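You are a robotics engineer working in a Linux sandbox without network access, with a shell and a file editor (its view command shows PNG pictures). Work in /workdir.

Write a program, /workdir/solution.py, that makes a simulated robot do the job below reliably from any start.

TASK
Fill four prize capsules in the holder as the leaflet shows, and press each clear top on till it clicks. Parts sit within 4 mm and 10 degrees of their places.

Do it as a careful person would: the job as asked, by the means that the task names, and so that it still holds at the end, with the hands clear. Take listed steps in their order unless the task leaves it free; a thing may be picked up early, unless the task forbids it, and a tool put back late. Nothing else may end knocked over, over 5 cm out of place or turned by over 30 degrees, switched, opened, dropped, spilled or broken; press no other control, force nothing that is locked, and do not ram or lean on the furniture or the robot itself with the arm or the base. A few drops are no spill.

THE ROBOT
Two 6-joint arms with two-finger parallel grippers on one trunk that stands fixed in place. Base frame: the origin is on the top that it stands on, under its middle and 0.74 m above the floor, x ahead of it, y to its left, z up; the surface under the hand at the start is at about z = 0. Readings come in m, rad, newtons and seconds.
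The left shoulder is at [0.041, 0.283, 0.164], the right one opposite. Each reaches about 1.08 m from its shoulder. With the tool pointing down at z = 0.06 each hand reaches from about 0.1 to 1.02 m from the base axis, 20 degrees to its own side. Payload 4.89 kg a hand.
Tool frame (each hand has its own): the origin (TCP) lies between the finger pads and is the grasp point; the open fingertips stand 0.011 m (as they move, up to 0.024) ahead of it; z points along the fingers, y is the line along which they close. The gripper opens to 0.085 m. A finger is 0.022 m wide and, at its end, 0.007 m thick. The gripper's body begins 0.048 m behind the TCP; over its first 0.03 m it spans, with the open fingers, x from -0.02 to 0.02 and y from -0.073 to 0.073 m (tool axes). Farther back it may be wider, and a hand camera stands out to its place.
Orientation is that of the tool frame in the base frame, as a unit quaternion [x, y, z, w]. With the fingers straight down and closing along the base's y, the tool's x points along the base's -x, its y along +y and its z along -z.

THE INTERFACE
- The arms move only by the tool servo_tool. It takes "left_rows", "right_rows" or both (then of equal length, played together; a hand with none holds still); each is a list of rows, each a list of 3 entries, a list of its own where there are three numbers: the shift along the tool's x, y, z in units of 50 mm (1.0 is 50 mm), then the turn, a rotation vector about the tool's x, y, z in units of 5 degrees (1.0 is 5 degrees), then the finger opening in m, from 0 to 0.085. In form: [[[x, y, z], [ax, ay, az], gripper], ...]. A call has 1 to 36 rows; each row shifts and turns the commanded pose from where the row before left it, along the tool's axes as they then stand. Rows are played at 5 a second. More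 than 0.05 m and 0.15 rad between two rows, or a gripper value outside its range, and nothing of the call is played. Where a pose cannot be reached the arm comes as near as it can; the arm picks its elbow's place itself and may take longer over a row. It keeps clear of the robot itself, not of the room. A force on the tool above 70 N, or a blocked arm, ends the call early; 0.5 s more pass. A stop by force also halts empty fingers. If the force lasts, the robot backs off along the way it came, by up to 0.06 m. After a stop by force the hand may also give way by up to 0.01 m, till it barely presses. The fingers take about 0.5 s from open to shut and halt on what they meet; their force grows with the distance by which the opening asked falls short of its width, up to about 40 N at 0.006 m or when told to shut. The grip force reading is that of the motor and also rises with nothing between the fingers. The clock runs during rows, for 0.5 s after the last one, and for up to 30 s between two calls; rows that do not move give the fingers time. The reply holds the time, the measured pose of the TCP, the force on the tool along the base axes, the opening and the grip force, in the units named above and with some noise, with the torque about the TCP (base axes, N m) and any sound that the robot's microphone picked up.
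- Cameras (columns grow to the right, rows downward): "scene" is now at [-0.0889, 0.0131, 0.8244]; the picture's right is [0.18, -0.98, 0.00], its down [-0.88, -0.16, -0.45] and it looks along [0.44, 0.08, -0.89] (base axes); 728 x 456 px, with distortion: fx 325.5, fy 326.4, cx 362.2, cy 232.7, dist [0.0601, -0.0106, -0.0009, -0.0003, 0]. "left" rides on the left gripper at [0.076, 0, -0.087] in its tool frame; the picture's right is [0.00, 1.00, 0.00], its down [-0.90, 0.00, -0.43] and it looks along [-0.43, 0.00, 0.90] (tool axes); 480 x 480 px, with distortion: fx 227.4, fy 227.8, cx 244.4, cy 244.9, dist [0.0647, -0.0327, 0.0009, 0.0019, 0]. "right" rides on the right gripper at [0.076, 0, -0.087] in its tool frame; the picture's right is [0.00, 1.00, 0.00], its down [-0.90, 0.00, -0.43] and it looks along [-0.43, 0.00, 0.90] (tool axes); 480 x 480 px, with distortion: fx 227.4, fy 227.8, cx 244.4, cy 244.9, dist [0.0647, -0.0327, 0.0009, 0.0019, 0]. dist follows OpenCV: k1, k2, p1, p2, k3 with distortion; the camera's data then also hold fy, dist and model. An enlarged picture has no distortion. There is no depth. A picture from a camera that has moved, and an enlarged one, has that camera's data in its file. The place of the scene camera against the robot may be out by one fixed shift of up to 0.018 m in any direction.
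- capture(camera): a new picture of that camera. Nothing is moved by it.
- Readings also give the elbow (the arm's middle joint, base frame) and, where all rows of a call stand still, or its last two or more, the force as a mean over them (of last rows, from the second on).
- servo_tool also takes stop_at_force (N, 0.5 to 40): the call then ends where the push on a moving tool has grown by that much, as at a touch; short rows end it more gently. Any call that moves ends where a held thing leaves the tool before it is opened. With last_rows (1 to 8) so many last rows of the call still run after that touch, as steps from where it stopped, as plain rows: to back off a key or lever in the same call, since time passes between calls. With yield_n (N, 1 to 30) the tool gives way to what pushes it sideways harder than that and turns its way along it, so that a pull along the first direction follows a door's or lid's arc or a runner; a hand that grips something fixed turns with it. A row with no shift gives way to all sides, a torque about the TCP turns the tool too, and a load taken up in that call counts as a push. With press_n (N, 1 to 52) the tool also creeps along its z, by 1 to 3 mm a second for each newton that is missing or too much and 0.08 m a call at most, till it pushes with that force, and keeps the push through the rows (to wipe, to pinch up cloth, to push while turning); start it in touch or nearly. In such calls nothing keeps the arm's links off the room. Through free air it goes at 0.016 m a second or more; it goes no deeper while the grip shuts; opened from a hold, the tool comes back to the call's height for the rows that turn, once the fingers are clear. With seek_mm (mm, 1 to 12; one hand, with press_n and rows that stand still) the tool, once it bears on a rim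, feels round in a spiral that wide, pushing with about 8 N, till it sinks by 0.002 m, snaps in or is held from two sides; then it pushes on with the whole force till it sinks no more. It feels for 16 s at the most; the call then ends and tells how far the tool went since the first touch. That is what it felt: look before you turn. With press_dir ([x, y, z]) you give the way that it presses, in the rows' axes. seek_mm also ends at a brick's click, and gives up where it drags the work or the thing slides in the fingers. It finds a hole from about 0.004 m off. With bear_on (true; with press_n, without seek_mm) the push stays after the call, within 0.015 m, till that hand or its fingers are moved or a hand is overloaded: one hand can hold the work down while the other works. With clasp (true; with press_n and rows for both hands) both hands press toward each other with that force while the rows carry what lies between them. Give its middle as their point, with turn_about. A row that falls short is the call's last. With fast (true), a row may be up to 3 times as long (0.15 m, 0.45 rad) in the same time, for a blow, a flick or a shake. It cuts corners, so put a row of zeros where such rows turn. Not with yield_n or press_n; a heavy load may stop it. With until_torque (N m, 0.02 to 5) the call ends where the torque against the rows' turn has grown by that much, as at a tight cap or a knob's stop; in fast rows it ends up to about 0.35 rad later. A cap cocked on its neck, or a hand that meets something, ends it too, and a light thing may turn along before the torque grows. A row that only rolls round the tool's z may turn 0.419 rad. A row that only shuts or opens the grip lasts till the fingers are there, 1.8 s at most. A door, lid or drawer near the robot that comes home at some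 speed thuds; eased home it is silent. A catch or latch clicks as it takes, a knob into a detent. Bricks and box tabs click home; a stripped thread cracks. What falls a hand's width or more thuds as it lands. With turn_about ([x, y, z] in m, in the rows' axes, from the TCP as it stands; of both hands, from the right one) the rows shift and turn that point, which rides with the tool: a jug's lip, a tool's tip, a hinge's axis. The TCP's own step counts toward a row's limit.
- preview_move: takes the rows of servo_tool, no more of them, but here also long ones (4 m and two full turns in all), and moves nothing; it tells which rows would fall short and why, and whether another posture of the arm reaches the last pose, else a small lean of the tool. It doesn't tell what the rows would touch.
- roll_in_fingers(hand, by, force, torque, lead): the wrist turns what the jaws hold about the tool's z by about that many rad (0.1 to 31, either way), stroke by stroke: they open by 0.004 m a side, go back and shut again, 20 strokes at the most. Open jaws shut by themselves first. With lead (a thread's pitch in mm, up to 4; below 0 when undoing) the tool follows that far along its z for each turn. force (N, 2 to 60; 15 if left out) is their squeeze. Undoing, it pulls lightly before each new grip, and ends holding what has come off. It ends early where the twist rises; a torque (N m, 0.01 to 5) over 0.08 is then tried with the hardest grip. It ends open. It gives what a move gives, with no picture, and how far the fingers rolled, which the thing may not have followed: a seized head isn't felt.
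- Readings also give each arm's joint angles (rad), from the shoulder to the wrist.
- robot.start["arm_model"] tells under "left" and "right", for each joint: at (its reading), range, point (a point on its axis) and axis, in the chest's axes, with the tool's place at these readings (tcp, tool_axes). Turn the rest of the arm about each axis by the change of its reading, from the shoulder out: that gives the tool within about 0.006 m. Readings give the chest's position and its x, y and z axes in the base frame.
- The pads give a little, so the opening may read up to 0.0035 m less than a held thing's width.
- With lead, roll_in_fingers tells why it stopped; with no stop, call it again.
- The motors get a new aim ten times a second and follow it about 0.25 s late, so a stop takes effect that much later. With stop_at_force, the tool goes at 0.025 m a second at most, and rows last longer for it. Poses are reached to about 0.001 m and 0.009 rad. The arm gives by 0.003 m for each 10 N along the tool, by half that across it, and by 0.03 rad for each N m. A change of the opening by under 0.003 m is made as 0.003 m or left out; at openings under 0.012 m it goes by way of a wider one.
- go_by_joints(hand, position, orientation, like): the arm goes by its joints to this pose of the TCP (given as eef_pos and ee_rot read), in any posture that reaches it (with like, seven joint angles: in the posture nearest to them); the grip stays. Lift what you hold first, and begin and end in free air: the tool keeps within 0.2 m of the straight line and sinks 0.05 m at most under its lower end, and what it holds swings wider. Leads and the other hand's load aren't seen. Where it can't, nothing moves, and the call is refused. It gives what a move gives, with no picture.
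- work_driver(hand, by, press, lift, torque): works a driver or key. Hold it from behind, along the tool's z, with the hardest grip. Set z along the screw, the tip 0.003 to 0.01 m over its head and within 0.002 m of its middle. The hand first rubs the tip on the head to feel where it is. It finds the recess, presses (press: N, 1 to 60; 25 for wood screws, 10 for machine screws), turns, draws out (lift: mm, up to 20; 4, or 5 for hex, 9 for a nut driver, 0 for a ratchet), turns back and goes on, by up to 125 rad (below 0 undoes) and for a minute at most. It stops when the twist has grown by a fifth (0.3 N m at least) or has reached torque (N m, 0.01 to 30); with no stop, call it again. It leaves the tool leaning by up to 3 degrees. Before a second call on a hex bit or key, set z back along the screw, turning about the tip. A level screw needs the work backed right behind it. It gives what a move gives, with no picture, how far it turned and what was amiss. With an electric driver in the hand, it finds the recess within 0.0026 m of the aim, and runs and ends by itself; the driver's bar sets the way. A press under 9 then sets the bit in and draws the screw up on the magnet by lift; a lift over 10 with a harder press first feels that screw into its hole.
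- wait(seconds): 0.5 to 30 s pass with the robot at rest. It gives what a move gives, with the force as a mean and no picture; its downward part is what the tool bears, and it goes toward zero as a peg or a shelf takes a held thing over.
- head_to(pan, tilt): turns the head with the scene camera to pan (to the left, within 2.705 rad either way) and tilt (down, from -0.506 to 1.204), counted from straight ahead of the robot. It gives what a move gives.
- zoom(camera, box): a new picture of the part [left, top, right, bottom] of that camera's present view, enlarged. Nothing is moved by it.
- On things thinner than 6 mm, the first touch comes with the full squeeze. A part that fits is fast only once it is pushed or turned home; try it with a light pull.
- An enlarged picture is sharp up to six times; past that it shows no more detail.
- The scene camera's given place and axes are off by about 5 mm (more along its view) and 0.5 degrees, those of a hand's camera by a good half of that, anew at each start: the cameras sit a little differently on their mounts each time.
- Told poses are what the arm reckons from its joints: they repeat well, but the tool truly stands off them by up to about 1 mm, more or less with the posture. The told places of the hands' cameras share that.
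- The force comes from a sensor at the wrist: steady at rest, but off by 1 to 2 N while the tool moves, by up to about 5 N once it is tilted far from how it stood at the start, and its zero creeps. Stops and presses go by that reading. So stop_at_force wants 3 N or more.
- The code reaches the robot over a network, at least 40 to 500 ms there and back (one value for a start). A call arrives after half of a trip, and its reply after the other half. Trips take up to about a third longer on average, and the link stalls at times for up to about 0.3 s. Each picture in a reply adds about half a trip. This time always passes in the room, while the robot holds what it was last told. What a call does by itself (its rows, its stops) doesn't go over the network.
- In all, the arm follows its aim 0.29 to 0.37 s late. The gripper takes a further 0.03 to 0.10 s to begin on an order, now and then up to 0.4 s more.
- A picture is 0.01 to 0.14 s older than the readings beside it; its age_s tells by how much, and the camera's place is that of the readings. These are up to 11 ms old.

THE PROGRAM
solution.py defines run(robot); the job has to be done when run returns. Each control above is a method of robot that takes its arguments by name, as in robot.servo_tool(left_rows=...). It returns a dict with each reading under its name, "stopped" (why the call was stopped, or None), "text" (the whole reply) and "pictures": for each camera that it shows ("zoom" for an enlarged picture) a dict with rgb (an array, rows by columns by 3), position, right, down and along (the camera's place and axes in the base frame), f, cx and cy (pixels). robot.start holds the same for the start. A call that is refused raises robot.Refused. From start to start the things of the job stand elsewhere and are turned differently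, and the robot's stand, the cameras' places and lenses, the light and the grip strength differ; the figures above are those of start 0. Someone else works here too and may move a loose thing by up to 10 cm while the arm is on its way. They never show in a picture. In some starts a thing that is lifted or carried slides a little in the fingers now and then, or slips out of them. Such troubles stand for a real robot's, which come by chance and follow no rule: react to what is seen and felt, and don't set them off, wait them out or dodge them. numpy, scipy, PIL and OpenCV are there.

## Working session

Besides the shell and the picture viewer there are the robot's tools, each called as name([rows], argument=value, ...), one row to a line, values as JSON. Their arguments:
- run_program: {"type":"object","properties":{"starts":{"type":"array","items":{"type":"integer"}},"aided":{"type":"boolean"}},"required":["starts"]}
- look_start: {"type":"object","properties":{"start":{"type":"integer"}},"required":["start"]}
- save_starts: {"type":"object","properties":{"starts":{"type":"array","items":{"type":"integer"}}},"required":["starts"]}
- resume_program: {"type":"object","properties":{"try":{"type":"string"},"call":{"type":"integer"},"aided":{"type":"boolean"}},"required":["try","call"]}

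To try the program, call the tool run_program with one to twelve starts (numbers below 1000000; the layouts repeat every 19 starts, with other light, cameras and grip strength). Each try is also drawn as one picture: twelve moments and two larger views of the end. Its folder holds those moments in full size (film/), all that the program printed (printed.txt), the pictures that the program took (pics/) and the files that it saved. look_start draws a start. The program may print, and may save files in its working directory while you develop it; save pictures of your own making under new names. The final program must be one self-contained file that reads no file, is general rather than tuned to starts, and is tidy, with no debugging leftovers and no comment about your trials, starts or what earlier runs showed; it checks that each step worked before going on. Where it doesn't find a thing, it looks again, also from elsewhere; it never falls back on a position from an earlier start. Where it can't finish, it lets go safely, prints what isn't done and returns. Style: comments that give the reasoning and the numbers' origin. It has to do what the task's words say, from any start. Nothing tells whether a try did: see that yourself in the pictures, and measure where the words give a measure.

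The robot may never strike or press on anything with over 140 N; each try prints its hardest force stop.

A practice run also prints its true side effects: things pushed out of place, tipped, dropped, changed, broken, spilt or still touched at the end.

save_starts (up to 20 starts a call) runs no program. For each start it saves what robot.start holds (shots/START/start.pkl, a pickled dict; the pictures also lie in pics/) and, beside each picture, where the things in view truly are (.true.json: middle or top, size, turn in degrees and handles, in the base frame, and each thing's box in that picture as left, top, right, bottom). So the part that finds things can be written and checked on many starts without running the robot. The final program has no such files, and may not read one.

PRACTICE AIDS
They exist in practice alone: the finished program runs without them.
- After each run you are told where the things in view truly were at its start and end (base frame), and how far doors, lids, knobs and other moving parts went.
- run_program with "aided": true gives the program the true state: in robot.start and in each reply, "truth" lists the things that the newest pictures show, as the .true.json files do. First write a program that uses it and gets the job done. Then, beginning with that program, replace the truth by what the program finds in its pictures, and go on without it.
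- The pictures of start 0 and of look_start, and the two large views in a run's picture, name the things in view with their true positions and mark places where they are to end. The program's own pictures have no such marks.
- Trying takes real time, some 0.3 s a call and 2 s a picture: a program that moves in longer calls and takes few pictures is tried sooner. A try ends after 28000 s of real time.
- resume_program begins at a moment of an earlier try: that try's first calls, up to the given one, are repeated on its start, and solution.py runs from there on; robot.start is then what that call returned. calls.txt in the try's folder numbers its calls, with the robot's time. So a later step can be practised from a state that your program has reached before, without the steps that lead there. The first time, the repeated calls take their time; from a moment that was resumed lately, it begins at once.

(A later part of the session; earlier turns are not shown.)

```bash
cd /workdir; cat dev/b2_parts.py dev/c_move.py
```

```text
# ------------------------------------------------------------------ the parts
# A part's frame lies in its middle, z up.  In its place a prize's x is that of the holder:
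# the heart's cleft, the looped point of star and flower and a three of the die face that way.

Sight = collections.namedtuple('Sight', 'place axes quality')


def slab(outline):
    """A prize as four layers of its outline: 15 mm thick, with bevelled faces."""
    return np.array([scale * outline + height * UP for scale, height in
                     ((0.87, -0.0075), (1.0, -0.0055), (1.0, 0.0055), (0.87, 0.0075))])


def five_fold(*corners):
    """An outline from the corners (degrees, radius) of one of its five points."""
    return np.array([radius * heading(np.radians(72 * k + angle)) for k in range(5) for angle, radius in corners])


def heart_outline():
    """The usual heart curve, 23 mm wide."""
    t = np.arange(24) * np.pi / 12
    ahead = 13 * np.cos(t) - 5 * np.cos(2 * t) - 2 * np.cos(3 * t) - np.cos(4 * t) + 2.5
    return 0.00073 * np.column_stack([ahead, 16 * np.sin(t) ** 3, 0 * t])


def die_pips():
    """Each pip as (normal of its face, outline): five on top, twos and threes round about."""
    pips = [((0, 0, 1), (a, b, 0)) for a, b in ((0, 0), (1, 1), (1, -1), (-1, 1), (-1, -1))]
    pips += [((s, 0, 0), (0, -a, a)) for s in (1, -1) for a in (-1, 0, 1)]
    pips += [((0, s, 0), (a, 0, a)) for s in (1, -1) for a in (-1, 1)]
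    circle = 0.0011 * heading(np.arange(8) * np.pi / 4)
    return [(np.array(normal), 0.009 * np.array(normal) + 0.0045 * np.array(spot)
             + np.roll(circle, np.flatnonzero(normal)[0] + 1, axis=1)) for normal, spot in pips]


def on_edge(outline):
    """The ways in which a slab can stand on the long sides of its outline's hull."""
    hull = outline[cv2.convexHull(outline[:, :2].astype(np.float32), returnPoints=False)[:, 0]]
    sides = np.roll(hull, -1, axis=0) - hull
    longest = sides[np.argsort(-length(sides))[:3]]
    return [np.array([side / length(side), -UP, np.cross(UP, side / length(side))]) for side in longest]


class Model:
    """A kind of part.

    It looks alike after a turn by period, can lie tumbled in those ways, and has that width
    between the fingers at the height of its waist.  Round parts have outlines to fit edges to.
    """

    def __init__(self, points, period, tumbled, width, waist, outlines=()):
        self.points, self.period, self.tumbled = points, period, tumbled
        self.width, self.waist, self.outlines = width, waist, outlines
        self.radius = length(points[..., :2]).max()

    def depth(self, axes):
        """How far it reaches below its middle when turned so."""
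        return -(self.points @ axes[2]).min()


def build_models():
    over = np.diag([1.0, -1.0, -1.0])
    bowl = turned_body((0.014, 0), (0.0195, 0.005), (0.0232, 0.011), (CUP_RADIUS, 0.018),
                       (CUP_RADIUS, 0.022), (0.0222, CUP_HEIGHT)) - CUP_HEIGHT / 2 * UP
    lip = turned_body((LIP_INSIDE, CUP_HEIGHT / 2))
    dome = turned_body((TOP_RADIUS, 0), *[(TOP_RADIUS * np.cos(a), 0.004 + 0.023 * np.sin(a))
                                          for a in np.linspace(0, np.pi / 2, 10)]) - TOP_HEIGHT / 2 * UP
    cube = 0.009 * np.array(list(itertools.product((-1, 1), repeat=3)))
    models = dict.fromkeys(RINGS, Model(bowl, 0, [over], 2 * CUP_RADIUS, 0.006, (bowl, lip)))
    models['top'] = Model(dome, 0, [over], 2 * TOP_RADIUS, -0.0095, (dome,))
    models['die'] = Model(cube, np.pi / 2, [turn for turn in Rotation.create_group('O').as_matrix()
                                            if turn[2, 2] < 0.5], 0.018, 0.0)
    models['heart'] = Model(slab(heart_outline()), 2 * np.pi, on_edge(heart_outline()), 0.021, 0.0)
    for name, outline in (('star', five_fold((0, 0.012), (36, 0.0057))),
                          ('flower', five_fold((-12.5, 0.0102), (0, 0.0115), (12.5, 0.0102), (36, 0.0067)))):
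        models[name] = Model(slab(outline), 2 * np.pi / 5, on_edge(outline)[:1], 0.021, 0.0)
    return models


MODELS, PIPS = build_models(), die_pips()


def yaw_of(axes):
    return np.arctan2(axes[1, 0], axes[0, 0])


def tint(image, first, second):
    return np.log((image[..., first] + 0.03) / (image[..., second] + 0.03))


def evidence(image, kind, scale):
    """From 0 to 1: how much each pixel speaks for that kind of part; scale is pixels to the metre."""
    if kind == 'top':
        # The table seen through a top is about 2.5 % richer in green against red.
        soft = blurred(image, max(1.0, 0.0004 * scale))
        return (ramp(tint(soft, 1, 0), 0.002, 0.024) * ramp(saturation(soft), 0.16, 0.1)
                * ramp(soft.mean(2), 0.1, 0.2))
    if kind == 'die':
        # Pips are far darker than the white within 2 mm, whichever way one goes; shadows are not.
        light, reach = image.min(2), int(0.002 * scale)
        offsets = np.stack(np.mgrid[-reach:reach + 1, -reach:reach + 1], -1)
        lines = [((abs(offsets @ way) < 0.7) & (length(offsets) <= reach)).astype(np.uint8) for way in WAYS[:30:3]]
        white = np.min([cv2.morphologyEx(light, cv2.MORPH_CLOSE, line) for line in lines], 0)
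        return ramp(light / (white + 0.01), 0.75, 0.45) * ramp(white, 0.06, 0.12)
    return likeness(image, kind)


def painted(view, kind, place, axes, shrink):
    """Where the part (of the die: its pips) would show in the picture, shrunk by that factor."""
    mask = np.zeros([int(side * shrink) for side in view.rgb.shape[:2]], np.uint8)

    def corners(points):
        return (((view.pixels(place + points @ axes.T) + 0.5) * shrink - 0.5) * 16).round().astype(np.int32)
    if kind == 'die':
        toward = (view.place - place) @ axes
        shown = [outline for normal, outline in PIPS if normal @ toward > 0.009 + 0.12 * length(toward)]
        cv2.fillPoly(mask, list(corners(np.reshape(shown, (-1, 8, 3)))), 1, shift=4)
    elif kind in PRIZES:
        layers = corners(MODELS[kind].points)
        following = np.roll(layers, -1, axis=1)
        walls = np.stack([layers[:-1], following[:-1], following[1:], layers[1:]], 2)
        for polygon in [*layers, *walls.reshape(-1, 4, 2)]:
            cv2.fillPoly(mask, [polygon], 1, shift=4)
    else:
        cv2.fillConvexPoly(mask, cv2.convexHull(corners(MODELS[kind].points[::3])), 1, shift=4)
    return mask.astype(np.float32)


class Matcher:
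    """Lays a part's silhouette over the evidence for it in an enlargement."""

    SHRINK = 0.5

    def __init__(self, view, kind, near):
        self.view, self.kind, self.near = view, kind, near
        image = cv2.resize(view.image(), None, fx=self.SHRINK, fy=self.SHRINK, interpolation=cv2.INTER_AREA)
        self.scale = view.scale(near) * self.SHRINK
        self.shown = evidence(image, kind, self.scale).astype(np.float32)
        self.votes = 2 * self.shown - 1

    def mask(self, place, axes):
        return painted(self.view, self.kind, place, axes, self.SHRINK)

    def rated(self, place, axes):
        """A sight whose quality is the overlap over the union, within 4 mm of the silhouette."""
        mask = self.mask(place, axes)
        size = 2 * int((0.007 if self.kind == 'die' else 0.004) * self.scale) + 1
        beside = cv2.dilate(mask, cv2.getStructuringElement(cv2.MORPH_ELLIPSE, (size, size))) - mask
        return Sight(place, axes, (mask * self.shown).sum() / (mask.sum() + (beside * self.shown).sum() + 1))

    def slid(self, axes, floor):
        """The best place on that floor for the part turned so, as (votes, place, axes)."""
        place = np.r_[self.near[:2], floor + MODELS[self.kind].depth(axes)]
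        mask = self.mask(place, axes)
        left, top, width, height = cv2.boundingRect(mask.astype(np.uint8))
        if not width:
            return -np.inf, place, axes
        _, votes, _, corner = cv2.minMaxLoc(
            cv2.matchTemplate(self.votes, mask[top:top + height, left:left + width], cv2.TM_CCORR))
        pixel = self.view.pixels(place) + (np.array(corner) - [left, top]) / self.SHRINK
        return votes, self.view.on_level(pixel, place[2]), axes

    def refined(self, place, axes, shifts, spins):
        """Betters the pose along those shifts and turns, as (votes, place, axes)."""
        def moved(steps):
            return (place + steps[:len(shifts)] @ shifts,
                    cv2.Rodrigues(steps[len(shifts):] @ spins)[0] @ axes)
        count = len(shifts) + len(spins)
        best = minimize(lambda steps: -float((self.mask(*moved(steps)) * self.votes).sum()), np.zeros(count),
                        method='Nelder-Mead', options=dict(
                            initial_simplex=np.vstack([np.zeros(count), np.eye(count)]) - 0.25,
                            xatol=0.05, fatol=2.0, maxfev=60 * count))
        return (-best.fun, *moved(best.x))

    def lying(self, rests, floor):
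        """The best pose on that floor among those ways of lying, at any yaw."""
        period = MODELS[self.kind].period
        found = []
        for rest in rests:
            span = period if rest[2, 2] > 0.9 or self.kind == 'die' or not period else 2 * np.pi
            found.append(max((self.slid(about_z(yaw) @ rest, floor) for yaw in np.arange(0, span + 1e-6, 0.13)),
                             key=lambda entry: entry[0]))
        found.sort(key=lambda entry: -entry[0])
        found = [self.refined(place, axes, 0.001 * np.eye(3)[:2], 0.08 * UP[None]) for _, place, axes in found[:4]]
        return self.rated(*max(found, key=lambda entry: entry[0])[1:])


def fit_round(view, kind, place, axes, shifts, spins, reaches=(8, 4, 3)):
    """Betters a cup's or top's pose by its edges; shifts and spins say how far it may be off."""
    def moved(values):
        return place + values[:len(shifts)] @ shifts, cv2.Rodrigues(values[len(shifts):] @ spins)[0] @ axes

    def project(values, points):
        new_place, new_axes = moved(values)
        return view.pixels(new_place + points @ new_axes.T)
    image, sign = np.sqrt(blurred(view.image(), 1.2)), 0     # the root evens out light and shade
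    if kind == 'top':
        image, sign = image.mean(2), -1     # its very edge shines, so the light drops just outside
    count = len(shifts) + len(spins)
    values, share = fit_outlines([(image, sign, points, project) for points in MODELS[kind].outlines],
                                 np.zeros(count), np.ones(count), reaches)
    return Sight(*moved(values), share)


def loop_side(view, kind, sight):
    """The turn from the sight's x to the point that bears the gold loop, or None if it is hidden."""
    image = view.image()
    hue = cv2.cvtColor(image, cv2.COLOR_RGB2HSV)[..., 0]
    gold = (ramp(hue, 34, 39) * ramp(hue, 80, 70) * ramp(saturation(image), 0.15, 0.3)).astype(np.float32)
    turns = np.arange(5) * 2 * np.pi / 5
    # The loop stands out by about 1.4 mm at half height.
    spots = np.array(list(itertools.product(MODELS[kind].radius + np.array([0.0003, 0.0007, 0.0011]),
                                            (-0.0005, 0, 0.0005), (-0.002, 0, 0.002))))
    points = np.array([sight.place + spots @ (sight.axes @ about_z(turn)).T for turn in turns])
    seen = sampled(gold, view.pixels(points)).mean(1)
    return turns[seen.argmax()] if seen.max() > 0.08 + 2 * np.sort(seen)[-2] else None


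def eye_side_up(view, sight):
    """The flower's sight, turned over if need be so that its one white middle is on the z side."""
    toward = np.sign((view.place - sight.place) @ sight.axes[:, 2])
    points = sight.place + turned_body((0.0015, 0.008 * toward)) @ sight.axes.T
    white = np.median(saturation(sampled(view.image(), view.pixels(points)[None]))) < 0.3
    return sight if white == (toward > 0) else sight._replace(axes=sight.axes * [1, -1, -1])


def measure(view, kind, near, floor):
    """The pose of a part that lies on that floor somewhere in an enlargement."""
    matcher, model = Matcher(view, kind, near), MODELS[kind]
    upright = matcher.lying([about_z(k * np.pi / 2) for k in range(4 if kind == 'die' else 1)], floor)
    sights = [upright, matcher.lying(model.tumbled, floor)]
    if kind not in PRIZES:
        fits = [fit_round(view, kind, sight.place, sight.axes, 0.003 * np.eye(3)[:2], NONE) for sight in sights]
        sights = [fit._replace(quality=(fit.quality + sight.quality) / 2) for fit, sight in zip(fits, sights)]
    # Parts mostly lie upright, so a tumbled pose has to fit clearly better.
    sight = sights[int(sights[1].quality > sights[0].quality + 0.03)]
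    return eye_side_up(view, sight) if kind == 'flower' else sight


def measure_held(view, kind, place, axes, tool):
    """The pose of a held part that was expected there.  The pads let it slide and swing between them."""
    slides = tool.T[[0, 2]]
    if kind in PRIZES:
        matcher = Matcher(view, kind, place)
        _, place, axes = matcher.refined(place, axes, 0.002 * tool.T[:2], 0.1 * tool.T[2:])
        return matcher.rated(*matcher.refined(place, axes, 0.001 * tool.T, 0.06 * tool.T[1:])[1:])
    return fit_round(view, kind, place, axes, np.vstack([0.003 * slides, 0.001 * tool.T[1]]),
                     0.1 * tool.T[1:2], (24, 12, 5, 3))

# ------------------------------------------------------------------ the arms and their room
# A pose is [x, y, z, yaw, pitch]: the TCP, the turn of the hand about the vertical (not
# wrapped, so that it tells how far the wrist is wound) and its lean about the closing line.

ARM_BASE = np.array([0.06, 0.42, 0.164])    # the left shoulder's hub, from arm_model
CAMERA_PLACE = np.array([0.076, 0.0, -0.087])
CAMERA_AXES = np.array([[0.0, -0.902, -0.4315], [1.0, 0.0, 0.0], [0.0, -0.4315, 0.902]])


def tool_axes(poses):
    """The tool's x, y and z as columns, for one pose or many."""
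    yaw, pitch = poses[..., 3], poses[..., 4, None]
    ahead = heading(yaw)
    return np.stack([np.sin(pitch) * UP - np.cos(pitch) * ahead, heading(yaw + np.pi / 2),
                     -np.cos(pitch) * UP - np.sin(pitch) * ahead], -1)


def pose_with(local, point, yaw, pitch=0.0):
    """The pose that puts a point of the tool frame on a point of the room."""
    pose = np.array([0.0, 0.0, 0.0, yaw, pitch])
    pose[:3] = point - tool_axes(pose) @ local
    return pose


def backed(pose, distance):
    """The pose drawn back along the fingers."""
    return np.concatenate([pose[..., :3] - distance * tool_axes(pose)[..., 2], pose[..., 3:]], -1)


def raised(pose, height):
    return pose + [0.0, 0.0, height, 0.0, 0.0]


def fingertip(gap):
    """How far the fingertips stand ahead of the TCP: they swing on links of 57 mm."""
    return np.sqrt(0.057 ** 2 - (gap / 2 - 0.0052) ** 2) - 0.0321


def arm_links(side, poses):
    """The links as capsules (end, end, radius), and the room in rad to the joints' limits.

    Lengths and limits are those of arm_model, in the elbow-up posture that the arms keep.
    The right arm is worked out as the left one's mirror image.
    """
    poses = poses * [1, side, 1, side, 1]
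    tcp, axes = poses[:, :3], tool_axes(poses)
    fingers = axes[:, :, 2]
    wrist = tcp - 0.242 * fingers - ARM_BASE
    radius = length(wrist[:, :2])
    swing = np.arctan2(wrist[:, 1], wrist[:, 0]) + np.arcsin(np.minimum(1, 0.134 / radius))
    out, across = heading(swing), heading(swing + np.pi / 2)
    hinge = np.cross(fingers, across)
    hinge /= length(hinge)[:, None]
    target = wrist - 0.1 * hinge
    reach, rise = (target * out).sum(1), target[:, 2]
    bend = np.arccos(np.clip((reach ** 2 + rise ** 2 - 0.425 ** 2 - 0.392 ** 2)
                             / (2 * 0.425 * 0.392), -1, 1))
    lift = np.arctan2(reach, rise) - np.arctan2(0.392 * np.sin(bend), 0.425 + 0.392 * np.cos(bend))
    nod = lift + bend + np.pi / 2 - np.arctan2((hinge * out).sum(1), hinge[:, 2])
    roll = np.arctan2(-(axes[:, :, 1] * hinge).sum(1), -(axes[:, :, 0] * hinge).sum(1))
    roll = poses[:, 3] - swing + wrapped(roll - poses[:, 3] + swing)
    slack = np.min([2.862 - bend, bend - 0.3, lift + 1.65, 4.76 - nod, 3.054 - abs(roll),
                    2.0 - abs(swing), 10 * (radius - 0.145)], 0)
    hub = ARM_BASE + 0 * out
    elbow = hub + 0.425 * (np.sin(lift)[:, None] * out + np.cos(lift)[:, None] * UP)
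    knee = hub + target
    links = {'base': (hub * [1, 1, 0], hub + 0.02 * UP, 0.06),
             'shoulder': (hub - 0.038 * across, hub - 0.158 * across, 0.06),
             'upper arm': (hub - 0.138 * across, elbow - 0.138 * across, 0.05),
             'elbow': (elbow - 0.027 * across, elbow - 0.147 * across, 0.055),
             'forearm': (elbow - 0.007 * across, knee + 0.127 * across, 0.038),
             'wrist 1': (knee + 0.147 * across, knee + 0.007 * across, 0.04),
             'wrist 2': (knee - 0.01 * hinge, knee + 0.11 * hinge, 0.04),
             'wrist 3': (hub + wrist - 0.02 * fingers, tcp - 0.11 * fingers, 0.04)}
    mirror = np.array([1, side, 1])
    return {name: (a * mirror, b * mirror, r) for name, (a, b, r) in links.items()}, slack


def hand_balls(gap):
    """The hand as balls [x, y, z, radius] of the tool frame: (fingers, all the rest)."""
    tip = fingertip(gap)
    fingers, body = [], [[0.08, 0, -0.097, 0.024], [0.055, 0, -0.115, 0.012],
                         [-0.04, 0, -0.095, 0.02], [0, 0, -0.11, 0.04]]
    for s in (-1, 1):
        # A finger is 22 mm wide, 7 mm thick at its end and 13 mm from 6 mm up.
        fingers += [[x, s * (gap / 2 + y), tip - back, 0.004] for x in (-0.008, 0, 0.008)
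                    for y, back in ((0.004, 0.004), (0.010, 0.010), (0.010, 0.020), (0.010, 0.030))]
        body += [[0, s * (gap / 2 + 0.019), tip - 0.048, 0.016], [0, s * (gap / 4 + 0.04), -0.05, 0.016],
                 [0, s * 0.056, -0.075, 0.016], [0, s * 0.022, -0.07, 0.026]]
    return np.array(fingers), np.array(body)


def load_balls(thing):
    """A held thing as a wreath of balls that are as thick as it is."""
    half = thing.model.depth(np.eye(3))
    middles = thing.place + (thing.model.radius + 0.002 - half) * heading(np.arange(8) * np.pi / 4) @ thing.axes.T
    return np.column_stack([middles, np.full(8, half)])


def to_capsule(points, a, b, radius):
    a, along = np.atleast_2d(a)[:, None], np.atleast_2d(b - a)[:, None]
    share = np.clip(((points - a) * along).sum(-1) / (along * along).sum(-1), 0, 1)
    return length(points - a - share[..., None] * along) - radius


def to_box(points, middle, half):
    beyond = abs(points - middle) - half
    return length(np.maximum(beyond, 0)) + np.minimum(beyond.max(-1), 0)


def to_post(points, place, radius, top):
    aside, above = length(points[..., :2] - place[:2]) - radius, points[..., 2] - top
    return np.where((aside > 0) & (above > 0), np.hypot(aside, above), np.maximum(aside, above))


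def to_pole(points):
    """The leaning pole of the camera mast between the arms."""
    return to_capsule(points, 0.1 * UP, np.array([-0.14, 0, 0.75]), 0.02)


def to_mast(points):
    return np.min([to_pole(points), to_post(points, np.zeros(2), 0.05, 0.042),
                   to_box(points, [-0.0175, 0, 0.0965], [0.0925, 0.027, 0.0085])], 0)


def between(start, end, step, turn):
    """Poses on the straight way, the end included, at most that step and turn apart."""
    count = np.ceil(max(length(end[:3] - start[:3]) / step, abs(end[3:] - start[3:]).sum() / turn, 1))
    return np.linspace(start, end, int(count) + 1)[1:]


class Hand:
    """One arm with its gripper and camera."""

    def __init__(self, robot, name, table):
        self.robot, self.name, self.table = robot, name, table
        self.side = 1 if name == 'left' else -1
        # Out to the side, so that even this arm's shoulder is turned out of the other's way.
        self.parking = np.array([0.3, self.side * 0.6, 0.33, 0.0, 0.0])
        self.mount = np.zeros(6)    # how the camera truly sits against its told place
        self.grey = None            # the table's colour in this camera
        self.holder = None          # [x, y, yaw] as this arm finds it; the arms differ by 1 mm
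        self.load = None            # the thing that is held
        self.failed = []            # poses that did not work, and are not tried again
        self.clicks = 0
        self.pose = np.zeros(5)
        self.aim = np.eye(3)        # the commanded tool axes
        self.take(robot.start)
        self.opening = min(self.gap, 0.085)

    def take(self, reply):
        """Notes the readings, and counts further rows from where the tool really is."""
        def read(key):
            return reply[f'{self.name}_{key}']
        self.place = np.array(read('eef_pos'))
        self.axes = Rotation.from_quat(read('ee_rot')).as_matrix()
        self.gap, self.squeeze = read('finger_gap'), read('grip_force')
        self.clicks += any('snap' in line or 'click' in line
                           for line in reply['text'].splitlines() if line.startswith('heard'))
        self.pose = np.r_[self.place, self.pose[3:]]
        # Turns are reached to 0.009 rad; beyond that the arm has fallen short of its aim.
        if Rotation.from_matrix(self.aim.T @ self.axes).magnitude() > 0.015:
            joints = read('joint angles')
            wound = self.side * (joints[6] - joints[0])
            yaw = np.arctan2(-self.axes[0, 1], self.axes[1, 1])
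            self.pose[3:] = wound + wrapped(yaw - wound), np.arctan2(self.axes[2, 0], -self.axes[2, 2])
            self.aim = self.axes

    def holds(self):
        """Whether the fingers are pressing on something that keeps them apart."""
        return self.gap > self.opening + 0.001 and self.squeeze > 5

    def rows(self, poses, step, turn):
        """Rows that lead straight through the poses, each with the pose that it makes for."""
        rows, place, axes = [], self.place, self.aim
        for start, end in zip([self.pose, *poses], poses):
            for pose in between(start, end, step, turn):
                spin = Rotation.from_matrix(axes.T @ tool_axes(pose)).as_rotvec()
                parts = 1 + int(length(spin) / (turn + 0.015))
                rows += [([((pose[:3] - place) @ axes * (part == 0) / 0.05).tolist(),
                           (np.degrees(spin) / parts / 5).tolist(), self.opening], pose) for part in range(parts)]
                place, axes = pose[:3], tool_axes(pose)
        return rows

    def play(self, *poses, gap=None, step=0.04, still=2, **options):
        """Goes straight through the poses and settles.  Returns why it stopped early, or None."""
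        self.opening = float(self.opening if gap is None else gap)
        rows = self.rows(poses, step, 0.13) + [([[0, 0, 0], [0, 0, 0], self.opening], None)] * still
        for first in range(0, len(rows), 36):
            batch = rows[first:first + 36]
            reply = self.robot.servo_tool(**{f'{self.name}_rows': [row for row, _ in batch]}, **options)
            for pose in [pose for _, pose in batch if pose is not None][-1:]:
                self.pose, self.aim = pose, tool_axes(pose)
            self.take(reply)
            if reply['stopped']:
                break
        return reply['stopped']

    def set_gap(self, gap):
        self.play(gap=gap, still=4)

    def room(self, poses, gap, ignore=None):
        """For each pose, the room that is left beyond the safety margins; below 0 it is blocked."""
        poses = np.atleast_2d(poses)
        links, slack = arm_links(self.side, poses)
        fingers, body = hand_balls(gap)
        balls = np.vstack([body, fingers] + ([] if self.load is None else [load_balls(self.load)]))
        hand = poses[:, None, :3] + np.einsum('nij,kj->nki', tool_axes(poses), balls[:, :3])
        hand_radius = balls[:, 3]
        arm = np.concatenate([np.linspace(*links[name][:2], 5, axis=1)
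                              for name in ('wrist 1', 'wrist 2', 'wrist 3', 'forearm')], 1)
        both = np.concatenate([hand, arm], 1)
        radius = np.r_[hand_radius, np.full(arm.shape[1], 0.04)]
        spans = [self.table.to_leaflet(both) - radius - 0.006,
                 self.table.to_things(hand, ignore) - hand_radius - 0.0015,
                 hand[:, :len(body), 2] - body[:, 3] - 0.008,
                 to_mast(both) - radius - 0.012]
        # The controller refuses to come within about 0.04 of the robot's own links.
        spans += [to_pole(both) - radius - 0.04, to_capsule(hand, *links['forearm']) - hand_radius - 0.04]
        spans += [to_pole(np.linspace(*links[name][:2], 6, axis=1)) - links[name][2] - 0.04
                  for name in ('upper arm', 'elbow')]
        spans += [(to_capsule(both, *links[name]) - radius - 0.04)[:, :-5]
                  for name in ('base', 'shoulder', 'upper arm')]
        other = self.table.hands[self.side > 0]
        spans += [to_capsule(both, *link) - radius - 0.045
                  for link in arm_links(other.side, other.parking[None])[0].values()]
        return np.min([span.min(1) for span in spans] + [0.1 * (slack - 0.08)], 0)

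    def choice(self, poses, gap, ignore=None):
        """A cost for each pose: small if it is roomy and untried, and endless if it is blocked."""
        room = self.room(poses, gap, ignore)
        cost = np.where(room < 0, np.inf, 2 * ramp(room, 0.006, 0.0))
        for pose in self.failed:
            cost += 10 * (length((poses - pose) / [0.03, 0.03, 0.07, 0.3, 0.2]) < 1)
        return cost

    def clear(self, way, gap):
        """Whether the straight legs of a way are free; leaving a tight spot is allowed."""
        for start, end in zip([self.pose, *way], way):
            room = self.room(np.vstack([start, between(start, end, 0.008, 0.1)]), gap)
            if room.min() < min(0.0, room[0] - 0.001) or (end is not way[-1] and room[-1] < -0.002):
                return False
        return True

    def ways_to(self, goal):
        """Ways to the goal, the best first: straight, over a lift, or by way of open spots."""
        start = self.pose
        if self.load is not None:
            for route in self.table.routes(start[:2], goal[:2]):
                shares = np.cumsum(length(np.diff(route, axis=0)) + 1e-6)
                way = [np.r_[spot, start[2:] + (goal[2:] - start[2:]) * share / shares[-1]]
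                       for spot, share in zip(route[1:], shares)]
                yield way
                yield [raised(pose, 0.022) for pose in [start] + way] + [goal]
        yield [goal]
        for height in (0.085, 0.12, 0.17):
            yield [raised(pose, max(0.0, height - pose[2])) for pose in (start, goal)] + [goal]
        for height, x, y in itertools.product((0.13, 0.25), (0.28, 0.36, 0.2), (0.12, 0.25, 0.0, 0.38)):
            spot = np.array([x, self.side * y, height])
            yield [np.r_[spot, (start[3:] + goal[3:]) / 2], goal]
            for back in (0.0, 0.04):
                yield [backed(start, back), np.r_[spot, start[3:]], np.r_[spot, start[3], 0.0],
                       np.r_[spot, goal[3], 0.0], np.r_[spot, goal[3:]], backed(goal, back), goal]

    def travel(self, goal, gap=None):
        """Goes to a pose in free air by a way that the controller accepts; gently with a load."""
        widest = max(self.gap, gap or 0.0)
        free = (way for way in self.ways_to(goal) if self.clear(way, widest))
        for way in itertools.islice(free, 8):
            rows = [row for row, _ in self.rows(way, 0.3, 0.6)]
            if 'fall short' not in self.robot.preview_move(**{f'{self.name}_rows': rows})['text']:
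                stopped = self.play(*way, gap=gap, step=0.04 if self.load is None else 0.025)
                if self.load is not None and not self.holds():
                    raise Trouble('the part slipped out of the fingers')
                if not stopped and length((self.pose - goal) / [0.005, 0.005, 0.005, 0.03, 0.03]) < 1:
                    return
                break
        self.failed.append(goal)
        raise Trouble(f'the {self.name} hand cannot get to {np.round(goal, 2)}')

    def land(self, goal):
        """Goes straight to the goal, feeling for obstacles.  Returns how far short it ended.

        The arm ignores steps under about 1 mm, so the last 6 mm are one fresh step,
        counted from the measured pose; that lands within about 0.5 mm.
        """
        back = self.place - goal[:3]
        short = np.r_[goal[:3] + 0.006 * back / length(back), goal[3:]]
        for _ in range(3):
            if self.play(short, step=0.004, stop_at_force=5) or self.play(goal, step=0.002, stop_at_force=5):
                break
            if length(self.place[:2] - goal[:2]) < 0.0008:
                break
        return length(self.place - goal[:3])

    def withdraw(self, distance):
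        self.play(backed(self.pose, distance), step=0.015)

    def park(self):
        if length(self.place - self.parking[:3]) > 0.02:
            self.travel(self.parking)

    def look(self, point=None, radius=None):
        """A picture: the whole view, or an enlargement of that radius round a point."""
        if point is None:
            return View(self.robot.capture(camera=self.name)['pictures'][self.name], self)
        lens = dict(self.robot.start['pictures'][self.name], position=self.place + self.axes @ CAMERA_PLACE)
        lens.update(zip(('right', 'down', 'along'), (self.axes @ CAMERA_AXES).T))
        whole = View(lens, self)
        pixels = whole.pixels(point + radius * np.vstack([whole.axes.T[:2], -whole.axes.T[:2]]))
        # A box of a sixth of the picture gives all the sharpness there is.
        size = np.array(whole.rgb.shape[1::-1])
        half = np.clip(np.ptp(pixels, axis=0).max() / 2, size.min() / 12, size.min() / 2)
        middle = np.clip(pixels.mean(0), half, size - half)
        box = np.r_[middle - half, middle + half].round().astype(int).tolist()
        reply = self.robot.zoom(camera=self.name, box=box)
        self.take(reply)
        return View(reply['pictures']['zoom'], self)
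```

```bash
cd /workdir; cat dev/d_survey.py dev/z_debug.py
```

```text
# ------------------------------------------------------------------ the survey

CELL = 0.0015
GRID = np.stack(np.meshgrid(np.arange(-0.12, 0.62, CELL), np.arange(-0.62, 0.62, CELL), 0.0,
                            indexing='ij'), -1)[:, :, 0]
FINGER_ROW = 275        # the open fingers fill a hand camera's picture below this row


def whiteness(image):
    """Paper, plate and die are warmer in colour than the grey table, though not always brighter."""
    return (ramp(tint(image, 0, 2), 0.01, 0.06) * ramp(saturation(image), 0.3, 0.2)
            * ramp(image.mean(2), 0.2, 0.35))


def glassiness(image):
    """About 1 higher on a clear top than on the table round it."""
    return (tint(image, 1, 0).clip(-0.02, 0.04) / 0.022 * ramp(saturation(image), 0.16, 0.1)
            * ramp(image.mean(2), 0.15, 0.3))


def ring_mean(values, inner, outer):
    reach = int(outer / CELL) + 1
    radius = CELL * np.hypot(*np.mgrid[-reach:reach + 1, -reach:reach + 1])
    ring = ((radius >= inner) & (radius < outer)).astype(np.float32)
    return cv2.filter2D(values.astype(np.float32), -1, ring / ring.sum())


def peaks(score, least):
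    """The best places of a map, as (score, point)."""
    cells = np.argwhere((score > least) & (score == cv2.dilate(score, np.ones((25, 25)))))
    return sorted(((score[i, j], GRID[i, j]) for i, j in cells), key=lambda peak: -peak[0])[:8]


class Chart:
    """Whole pictures laid flat at half the height of the parts, and merged."""

    LEVEL = GRID + 0.011 * UP

    def __init__(self, views, table):
        self.images, self.weights = [], []
        for view in views:
            pixels = view.pixels(self.LEVEL)
            rays = np.linspace(self.LEVEL[::4, ::4], view.place, 24)[:-3]
            hidden = table.to_screens(rays.reshape(1, -1, 3), view).reshape(rays.shape[:-1]).min(0) < 0.005
            seen = (view.inside(pixels) & (pixels[..., 1] < FINGER_ROW)
                    & (cv2.resize(hidden.astype(np.uint8), GRID.shape[1::-1]) == 0))
            self.images.append(sampled(view.image(), pixels))
            # Steep views count most, since they smear a part's height least over the table.
            self.weights.append(seen * (view.place[2] / length(GRID - view.place)) ** 4)
        self.known = ramp(sum(self.weights), 0.03, 0.1)

    def merged(self, feature, *arguments):
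        total = sum(feature(image, *arguments) * weight for image, weight in zip(self.images, self.weights))
        return self.known * total / (sum(self.weights) + 1e-6)

    def spots(self, kind):
        """How much each cell looks like the middle of such a part: a full disc with nothing round it."""
        values = (self.merged(glassiness) if kind == 'top' else
                  self.merged(whiteness) if kind == 'die' else self.merged(likeness, kind))
        if kind in PRIZES:
            return ring_mean(values, 0, 0.009) - ring_mean(values, 0.016, 0.022)
        core, band = ring_mean(values, 0, 0.013), ring_mean(values, 0.013, 0.024)
        return band + np.minimum(core - band, 0.05) - ring_mean(values, 0.031, 0.038)

    def holder(self):
        """The four rings that best keep the holder's pattern, as [x, y, yaw], or None."""
        found = []
        for colour in RINGS:
            values = self.merged(likeness, colour)
            score = ring_mean(values, 0.018, 0.027) - 0.6 * (ring_mean(values, 0, 0.012)
                                                             + ring_mean(values, 0.033, 0.037))
            found.append([complex(*point[:2]) for _, point in peaks(score, 0.3)])
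        pattern = np.array([complex(*place) for place in RINGS.values()])
        best, least = None, 0.008
        for rings in map(np.array, itertools.product(*found)):
            middle = rings.mean()
            yaw = np.angle(((rings - middle) * pattern.conj()).sum())
            miss = abs(rings - middle - pattern * np.exp(1j * yaw)).max()
            if miss < least:
                best, least = np.array([middle.real, middle.imag, yaw]), miss
        return best

    def leaflet(self, holder):
        """The middle of the leaflet's foot, as [x, y, yaw], or None: paper beyond it, table before."""
        paper = (2 * self.merged(whiteness) - self.known) * (off_plate(holder, GRID) > 0.008)
        steps = CELL * np.stack(np.mgrid[-45:46, -165:166, 0:1], -1)[:, :, 0]
        found = []
        for yaw in np.arange(-0.25, 0.25, 0.01):
            beyond, aside, _ = np.moveaxis(steps @ about_z(yaw), -1, 0)
            sheet = (beyond > 0) & (beyond < 0.015) & (abs(aside) < LEAFLET_HALF)
            pattern = 2.0 * sheet - ((abs(beyond) < 0.015) & (abs(aside) < LEAFLET_HALF + 0.025))
            score = cv2.filter2D(paper, -1, pattern / abs(pattern).sum()) * (GRID[..., 0] > holder[0])
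            found.append((score.max(), *GRID[np.unravel_index(score.argmax(), score.shape)][:2], yaw))
        score, x, y, yaw = max(found)
        # The chart lies 11 mm above the foot, which draws it some 5 mm toward the cameras.
        return np.array([x + 0.005, y, yaw]) if score > 0.35 else None


def off_plate(holder, points):
    """The level distance from the holder's plate; below 0 over it."""
    return to_box((points[..., :2] - holder[:2]) @ about_z(holder[2])[:2, :2], 0.0, PLATE_HALF)


class Thing:
    """A part as last seen: in the base frame, or in the tool's frame while it is held."""

    def __init__(self, kind, place, score):
        self.kind, self.model, self.place, self.score = kind, MODELS[kind], place, score
        self.axes = np.eye(3)
        self.keyed = kind not in ('star', 'flower')     # whether its yaw is known beyond its period

    def post(self):
        """The upright cylinder that it takes up, as (place, radius, top)."""
        return self.place, self.model.radius + 0.001, self.place[2] + self.model.depth(-self.axes)


class Table:
    """What is known of the table and of what stands on it."""

    def __init__(self, robot):
        self.holder = self.leaflet = None
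        self.loose = []
        self.built = {}     # for each ring with a cup, the height of what stands on it
        self.hands = [Hand(robot, name, self) for name in ('left', 'right')]

    def to_leaflet(self, points):
        """The leaflet leans back from its foot, and its prop fills the room behind it."""
        if self.leaflet is None:
            return np.ones(points.shape[:-1])
        local = (points - [*self.leaflet[:2], 0.0]) @ about_z(self.leaflet[2])
        face = np.array([-LEAFLET_HEIGHT, 0.0, LEAFLET_BACK]) / np.hypot(LEAFLET_HEIGHT, LEAFLET_BACK)
        return np.max([local @ face, abs(local[..., 1]) - LEAFLET_HALF, local[..., 2] - LEAFLET_HEIGHT], 0)

    def posts(self, ignore=None):
        return ([thing.post() for thing in self.loose if thing is not ignore]
                + [(ring_middle(self.holder, colour), TOP_RADIUS, top) for colour, top in self.built.items()])

    def to_things(self, points, ignore=None):
        if self.holder is None:
            return points[..., 2] - 0.06
        rings = [(ring_middle(self.holder, colour), RING_OUTSIDE, RING_TOP) for colour in RINGS]
        return np.min([np.maximum(off_plate(self.holder, points), points[..., 2] - PLATE_TOP)]
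                      + [to_post(points, *post) for post in rings + self.posts(ignore)], 0)

    def ring_at(self, place):
        """The colour of the ring that this place is over, or None."""
        return next((colour for colour in RINGS
                     if length((place - ring_middle(self.holder, colour))[:2]) < 0.014), None)

    def floor_under(self, kind, place):
        if self.ring_at(place) in self.built:
            return TOP_SEAT if kind == 'top' else PLATE_TOP + CUP_FLOOR
        return PLATE_TOP if off_plate(self.holder, place) < 0 else 0.0

    def routes(self, start, goal):
        """Level routes for a load, the best first.  It is not carried over other things needlessly."""
        spots = [on_holder(self.holder, np.array([x, y, 0.0]))[:2]
                 for x, y in itertools.product((-0.125, 0, 0.125), repeat=2) if x or y]
        spots += [(start + goal) / 2 + 0.08 * way for way in WAYS[::15]]
        posts = self.posts()

        def cost(route):
            points = np.linspace(route[:-1], route[1:], 25)
            risk = 1 + 6 * ramp(off_plate(self.holder, points), 0.03, 0.0)
            for place, radius, _ in posts:
                risk += 6 * ramp(length(points - place[:2]) - radius, 0.035, 0.015)
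            return length(np.diff(route, axis=0)) @ risk.mean(0) + 0.02 * len(route)
        return sorted((np.array([start, *via, goal]) for count in range(3)
                       for via in itertools.permutations(spots, count)), key=cost)[:30]

    def to_screens(self, points, view):
        """The distance to what can hide the table in that view: mast, leaflet and the arms."""
        spans = [to_mast(points), self.to_leaflet(points)]
        for hand in self.hands:
            links, _ = arm_links(hand.side, (view.pose if hand is view.hand else hand.parking)[None])
            spans += [to_capsule(points, *links[name]) - 0.005 for name in ('base', 'shoulder', 'upper arm')]
        return np.min(spans, 0)

    def note(self, views):
        """Replaces the loose things in the area that these pictures show by those seen now."""
        chart = Chart(views, self)
        shown = ring_mean(chart.known, 0, 0.02)
        self.loose = [thing for thing in self.loose
                      if shown.flat[length(GRID[..., :2] - thing.place[:2]).argmin()] < 0.9]
        found = []
        for kind, model in MODELS.items():
            for score, point in peaks(chart.spots(kind), 0.4):
                # The holder's own colours look somewhat like parts, and so do things far from it.
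                if off_plate(self.holder, point) < 0:
                    score *= score - 0.15 if kind not in ('die', 'top') else 0.0
                score *= 0.5 + 0.5 * ramp(length(point[:2] - self.holder[:2]), 0.55, 0.42)
                height = self.floor_under(kind, point) + model.depth(np.eye(3))
                found.append(Thing(kind, point + height * UP, score))
        for thing in sorted(found, key=lambda thing: -thing.score):
            if thing.score > 0.3 and all(length(thing.place[:2] - other.place[:2]) > other.post()[1]
                                         for other in self.loose):
                self.loose.append(thing)


# ================================================================== DEV ONLY
import pickle as _pickle, time as _time, traceback as _tb
_LAST = {}
_REC = []
_run = run


def _things():
    t = _LAST.get('truth')
    return [] if t is None else (t['things'] if isinstance(t, dict) else t)


def _true(kind, place):
    name = 'cup' if kind in RINGS else 'dice' if kind == 'die' else kind
    c = [a for a in _things() if name in a['name']]
    return min(c, key=lambda a: length(np.array(a['centre']) - place)) if c else None


def _diff(kind, place, axes):
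    t = _true(kind, place)
    if t is None:
        return 'no truth'
    c = np.array(t['centre']); c[2] = np.mean(t['foot_top_z'])
    s = ''
    if kind in PRIZES:
        y = np.radians(t['yaw'] + 90)
        if kind in ('star', 'flower') and t['tilt'] < 20:
            c = c - 0.0011 * heading(np.array(y))
        s = f' yaw {np.degrees(wrapped(yaw_of(axes) - y)):.0f}'
    return f'err {np.round((place - c) * 1e3, 1).tolist()}{s} tilt {np.degrees(np.arccos(np.clip(axes[2, 2], -1, 1))):.0f}/{t["tilt"]}'


def _say(*a):
    print(f'[{_LAST.get("n", 0)} {_LAST.get("time_s", 0):.0f}s]', *a)


def _keep(tag, view, *args):
    pic = {k: v for k, v in view.picture.items() if k != 'rgb'}
    _REC.append((tag, _LAST['n'], view.hand.name, view.hand.mount, view.hand.grey, view.hand.holder, pic, args, _things()))


def _wrap(name, after):
    old = globals()[name]

    def new(*a, **k):
        r = old(*a, **k)
        after(r, *a)
        return r
    globals()[name] = new


def _m(r, view, kind, near, floor):
    _keep('lie', view, kind, near, floor); _say(' lie', kind, view.hand.name[0], np.round(r.place, 3).tolist(), f'q {r.quality:.2f}', _diff(kind, r.place, r.axes))


def _h(r, view, kind, place, axes, tool):
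    _keep('held', view, kind, place, axes, tool); _say(' held', kind, f'q {r.quality:.2f} moved', np.round((r.place - place) @ tool * 1e3, 1).tolist(), _diff(kind, r.place, r.axes), f'gap {view.hand.gap:.4f} {view.hand.squeeze}')


_wrap('measure', _m); _wrap('measure_held', _h)
_wrap('fit_holder', lambda r, v, h: _say('cal', v[0].hand.name, len(v), np.round(r[0], 4).tolist(), np.round(r[1] * 1e3, 1).tolist(), round(r[2], 2)))


def _method(cls, name, after=None, before=None):
    old = getattr(cls, name)

    def new(self, *a, **k):
        if before:
            before(self, *a)
        r = old(self, *a, **k)
        if after:
            after(self, r, *a)
        return r
    setattr(cls, name, new)


def _c(self, r, view, colour):
    _keep('cup', view, colour); m = ring_middle(self.hand.holder, colour) + CUP_HEIGHT / 2 * UP
    _say(' cup', colour, None if r is None else np.round(r * 1e3, 1).tolist(), _diff(colour, m + np.r_[(0, 0) if r is None else r, 0], np.eye(3)))


_method(Job, 'cup_offset', _c)
_method(Job, 'pick', before=lambda s, t, g: _say('pick', t.kind, s.hand.name, np.round(g, 3).tolist()))
_method(Job, 'put', lambda s, r, p: _say(' put short', round(r * 1e3, 1), np.round((s.hand.place - p[:3]) * 1e3, 1).tolist(), np.round(p, 3).tolist()))
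_method(Job, 'set_aside', before=lambda s, p: _say(' aside', round(p, 2)))
_method(Job, 'nudge', before=lambda s, m, o, t: _say(' nudge', np.round(o * 1e3, 1).tolist(), round(np.degrees(t))))
_method(Job, 'recover', before=lambda s: _say('RECOVER', np.round(s.hand.pose, 3).tolist(), _LAST.get('stop')))
_method(Table, 'note', lambda s, r, v: _say('note', len(v), ' '.join(f'{t.kind}({t.place[0]:.2f},{t.place[1]:.2f}){t.score:.1f}' for t in s.loose)))


class _Robot:
    def __init__(self, robot):
        self._r, self.start, self.Refused = robot, robot.start, robot.Refused

    def __getattr__(self, name):
        def call(**k):
            r = getattr(self._r, name)(**k)
            _LAST['n'] = _LAST.get('n', 0) + 1
            if name in ('zoom', 'capture'):
                _LAST['truth'] = r.get('truth')
            _LAST['time_s'] = r.get('time_s', _LAST.get('time_s', 0))
            if name == 'servo_tool':
                _LAST['stop'] = (r['stopped'] or '')[:90]
                side = 'left' if 'left_rows' in k else 'right'
                if k.get('press_n', 0) > 10 or (r['stopped'] and 'stop_at_force' not in k):
                    _say('  servo', {a: b for a, b in k.items() if 'rows' not in a}, _LAST['stop'], r[side + '_eef_pos'], r[side + '_force'])
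            for line in r['text'].splitlines():
                if line.startswith('heard') or 'fall short' in line or 'out of reach' in line:
                    _say('  TEXT', line[:150])
            return r
        return call


def run(robot):
    try:
        _run(_Robot(robot))
    except Exception:
        print(_tb.format_exc()[-1500:])
    _say('end')
    _pickle.dump(_REC, open('rec.pkl', 'wb'))
```

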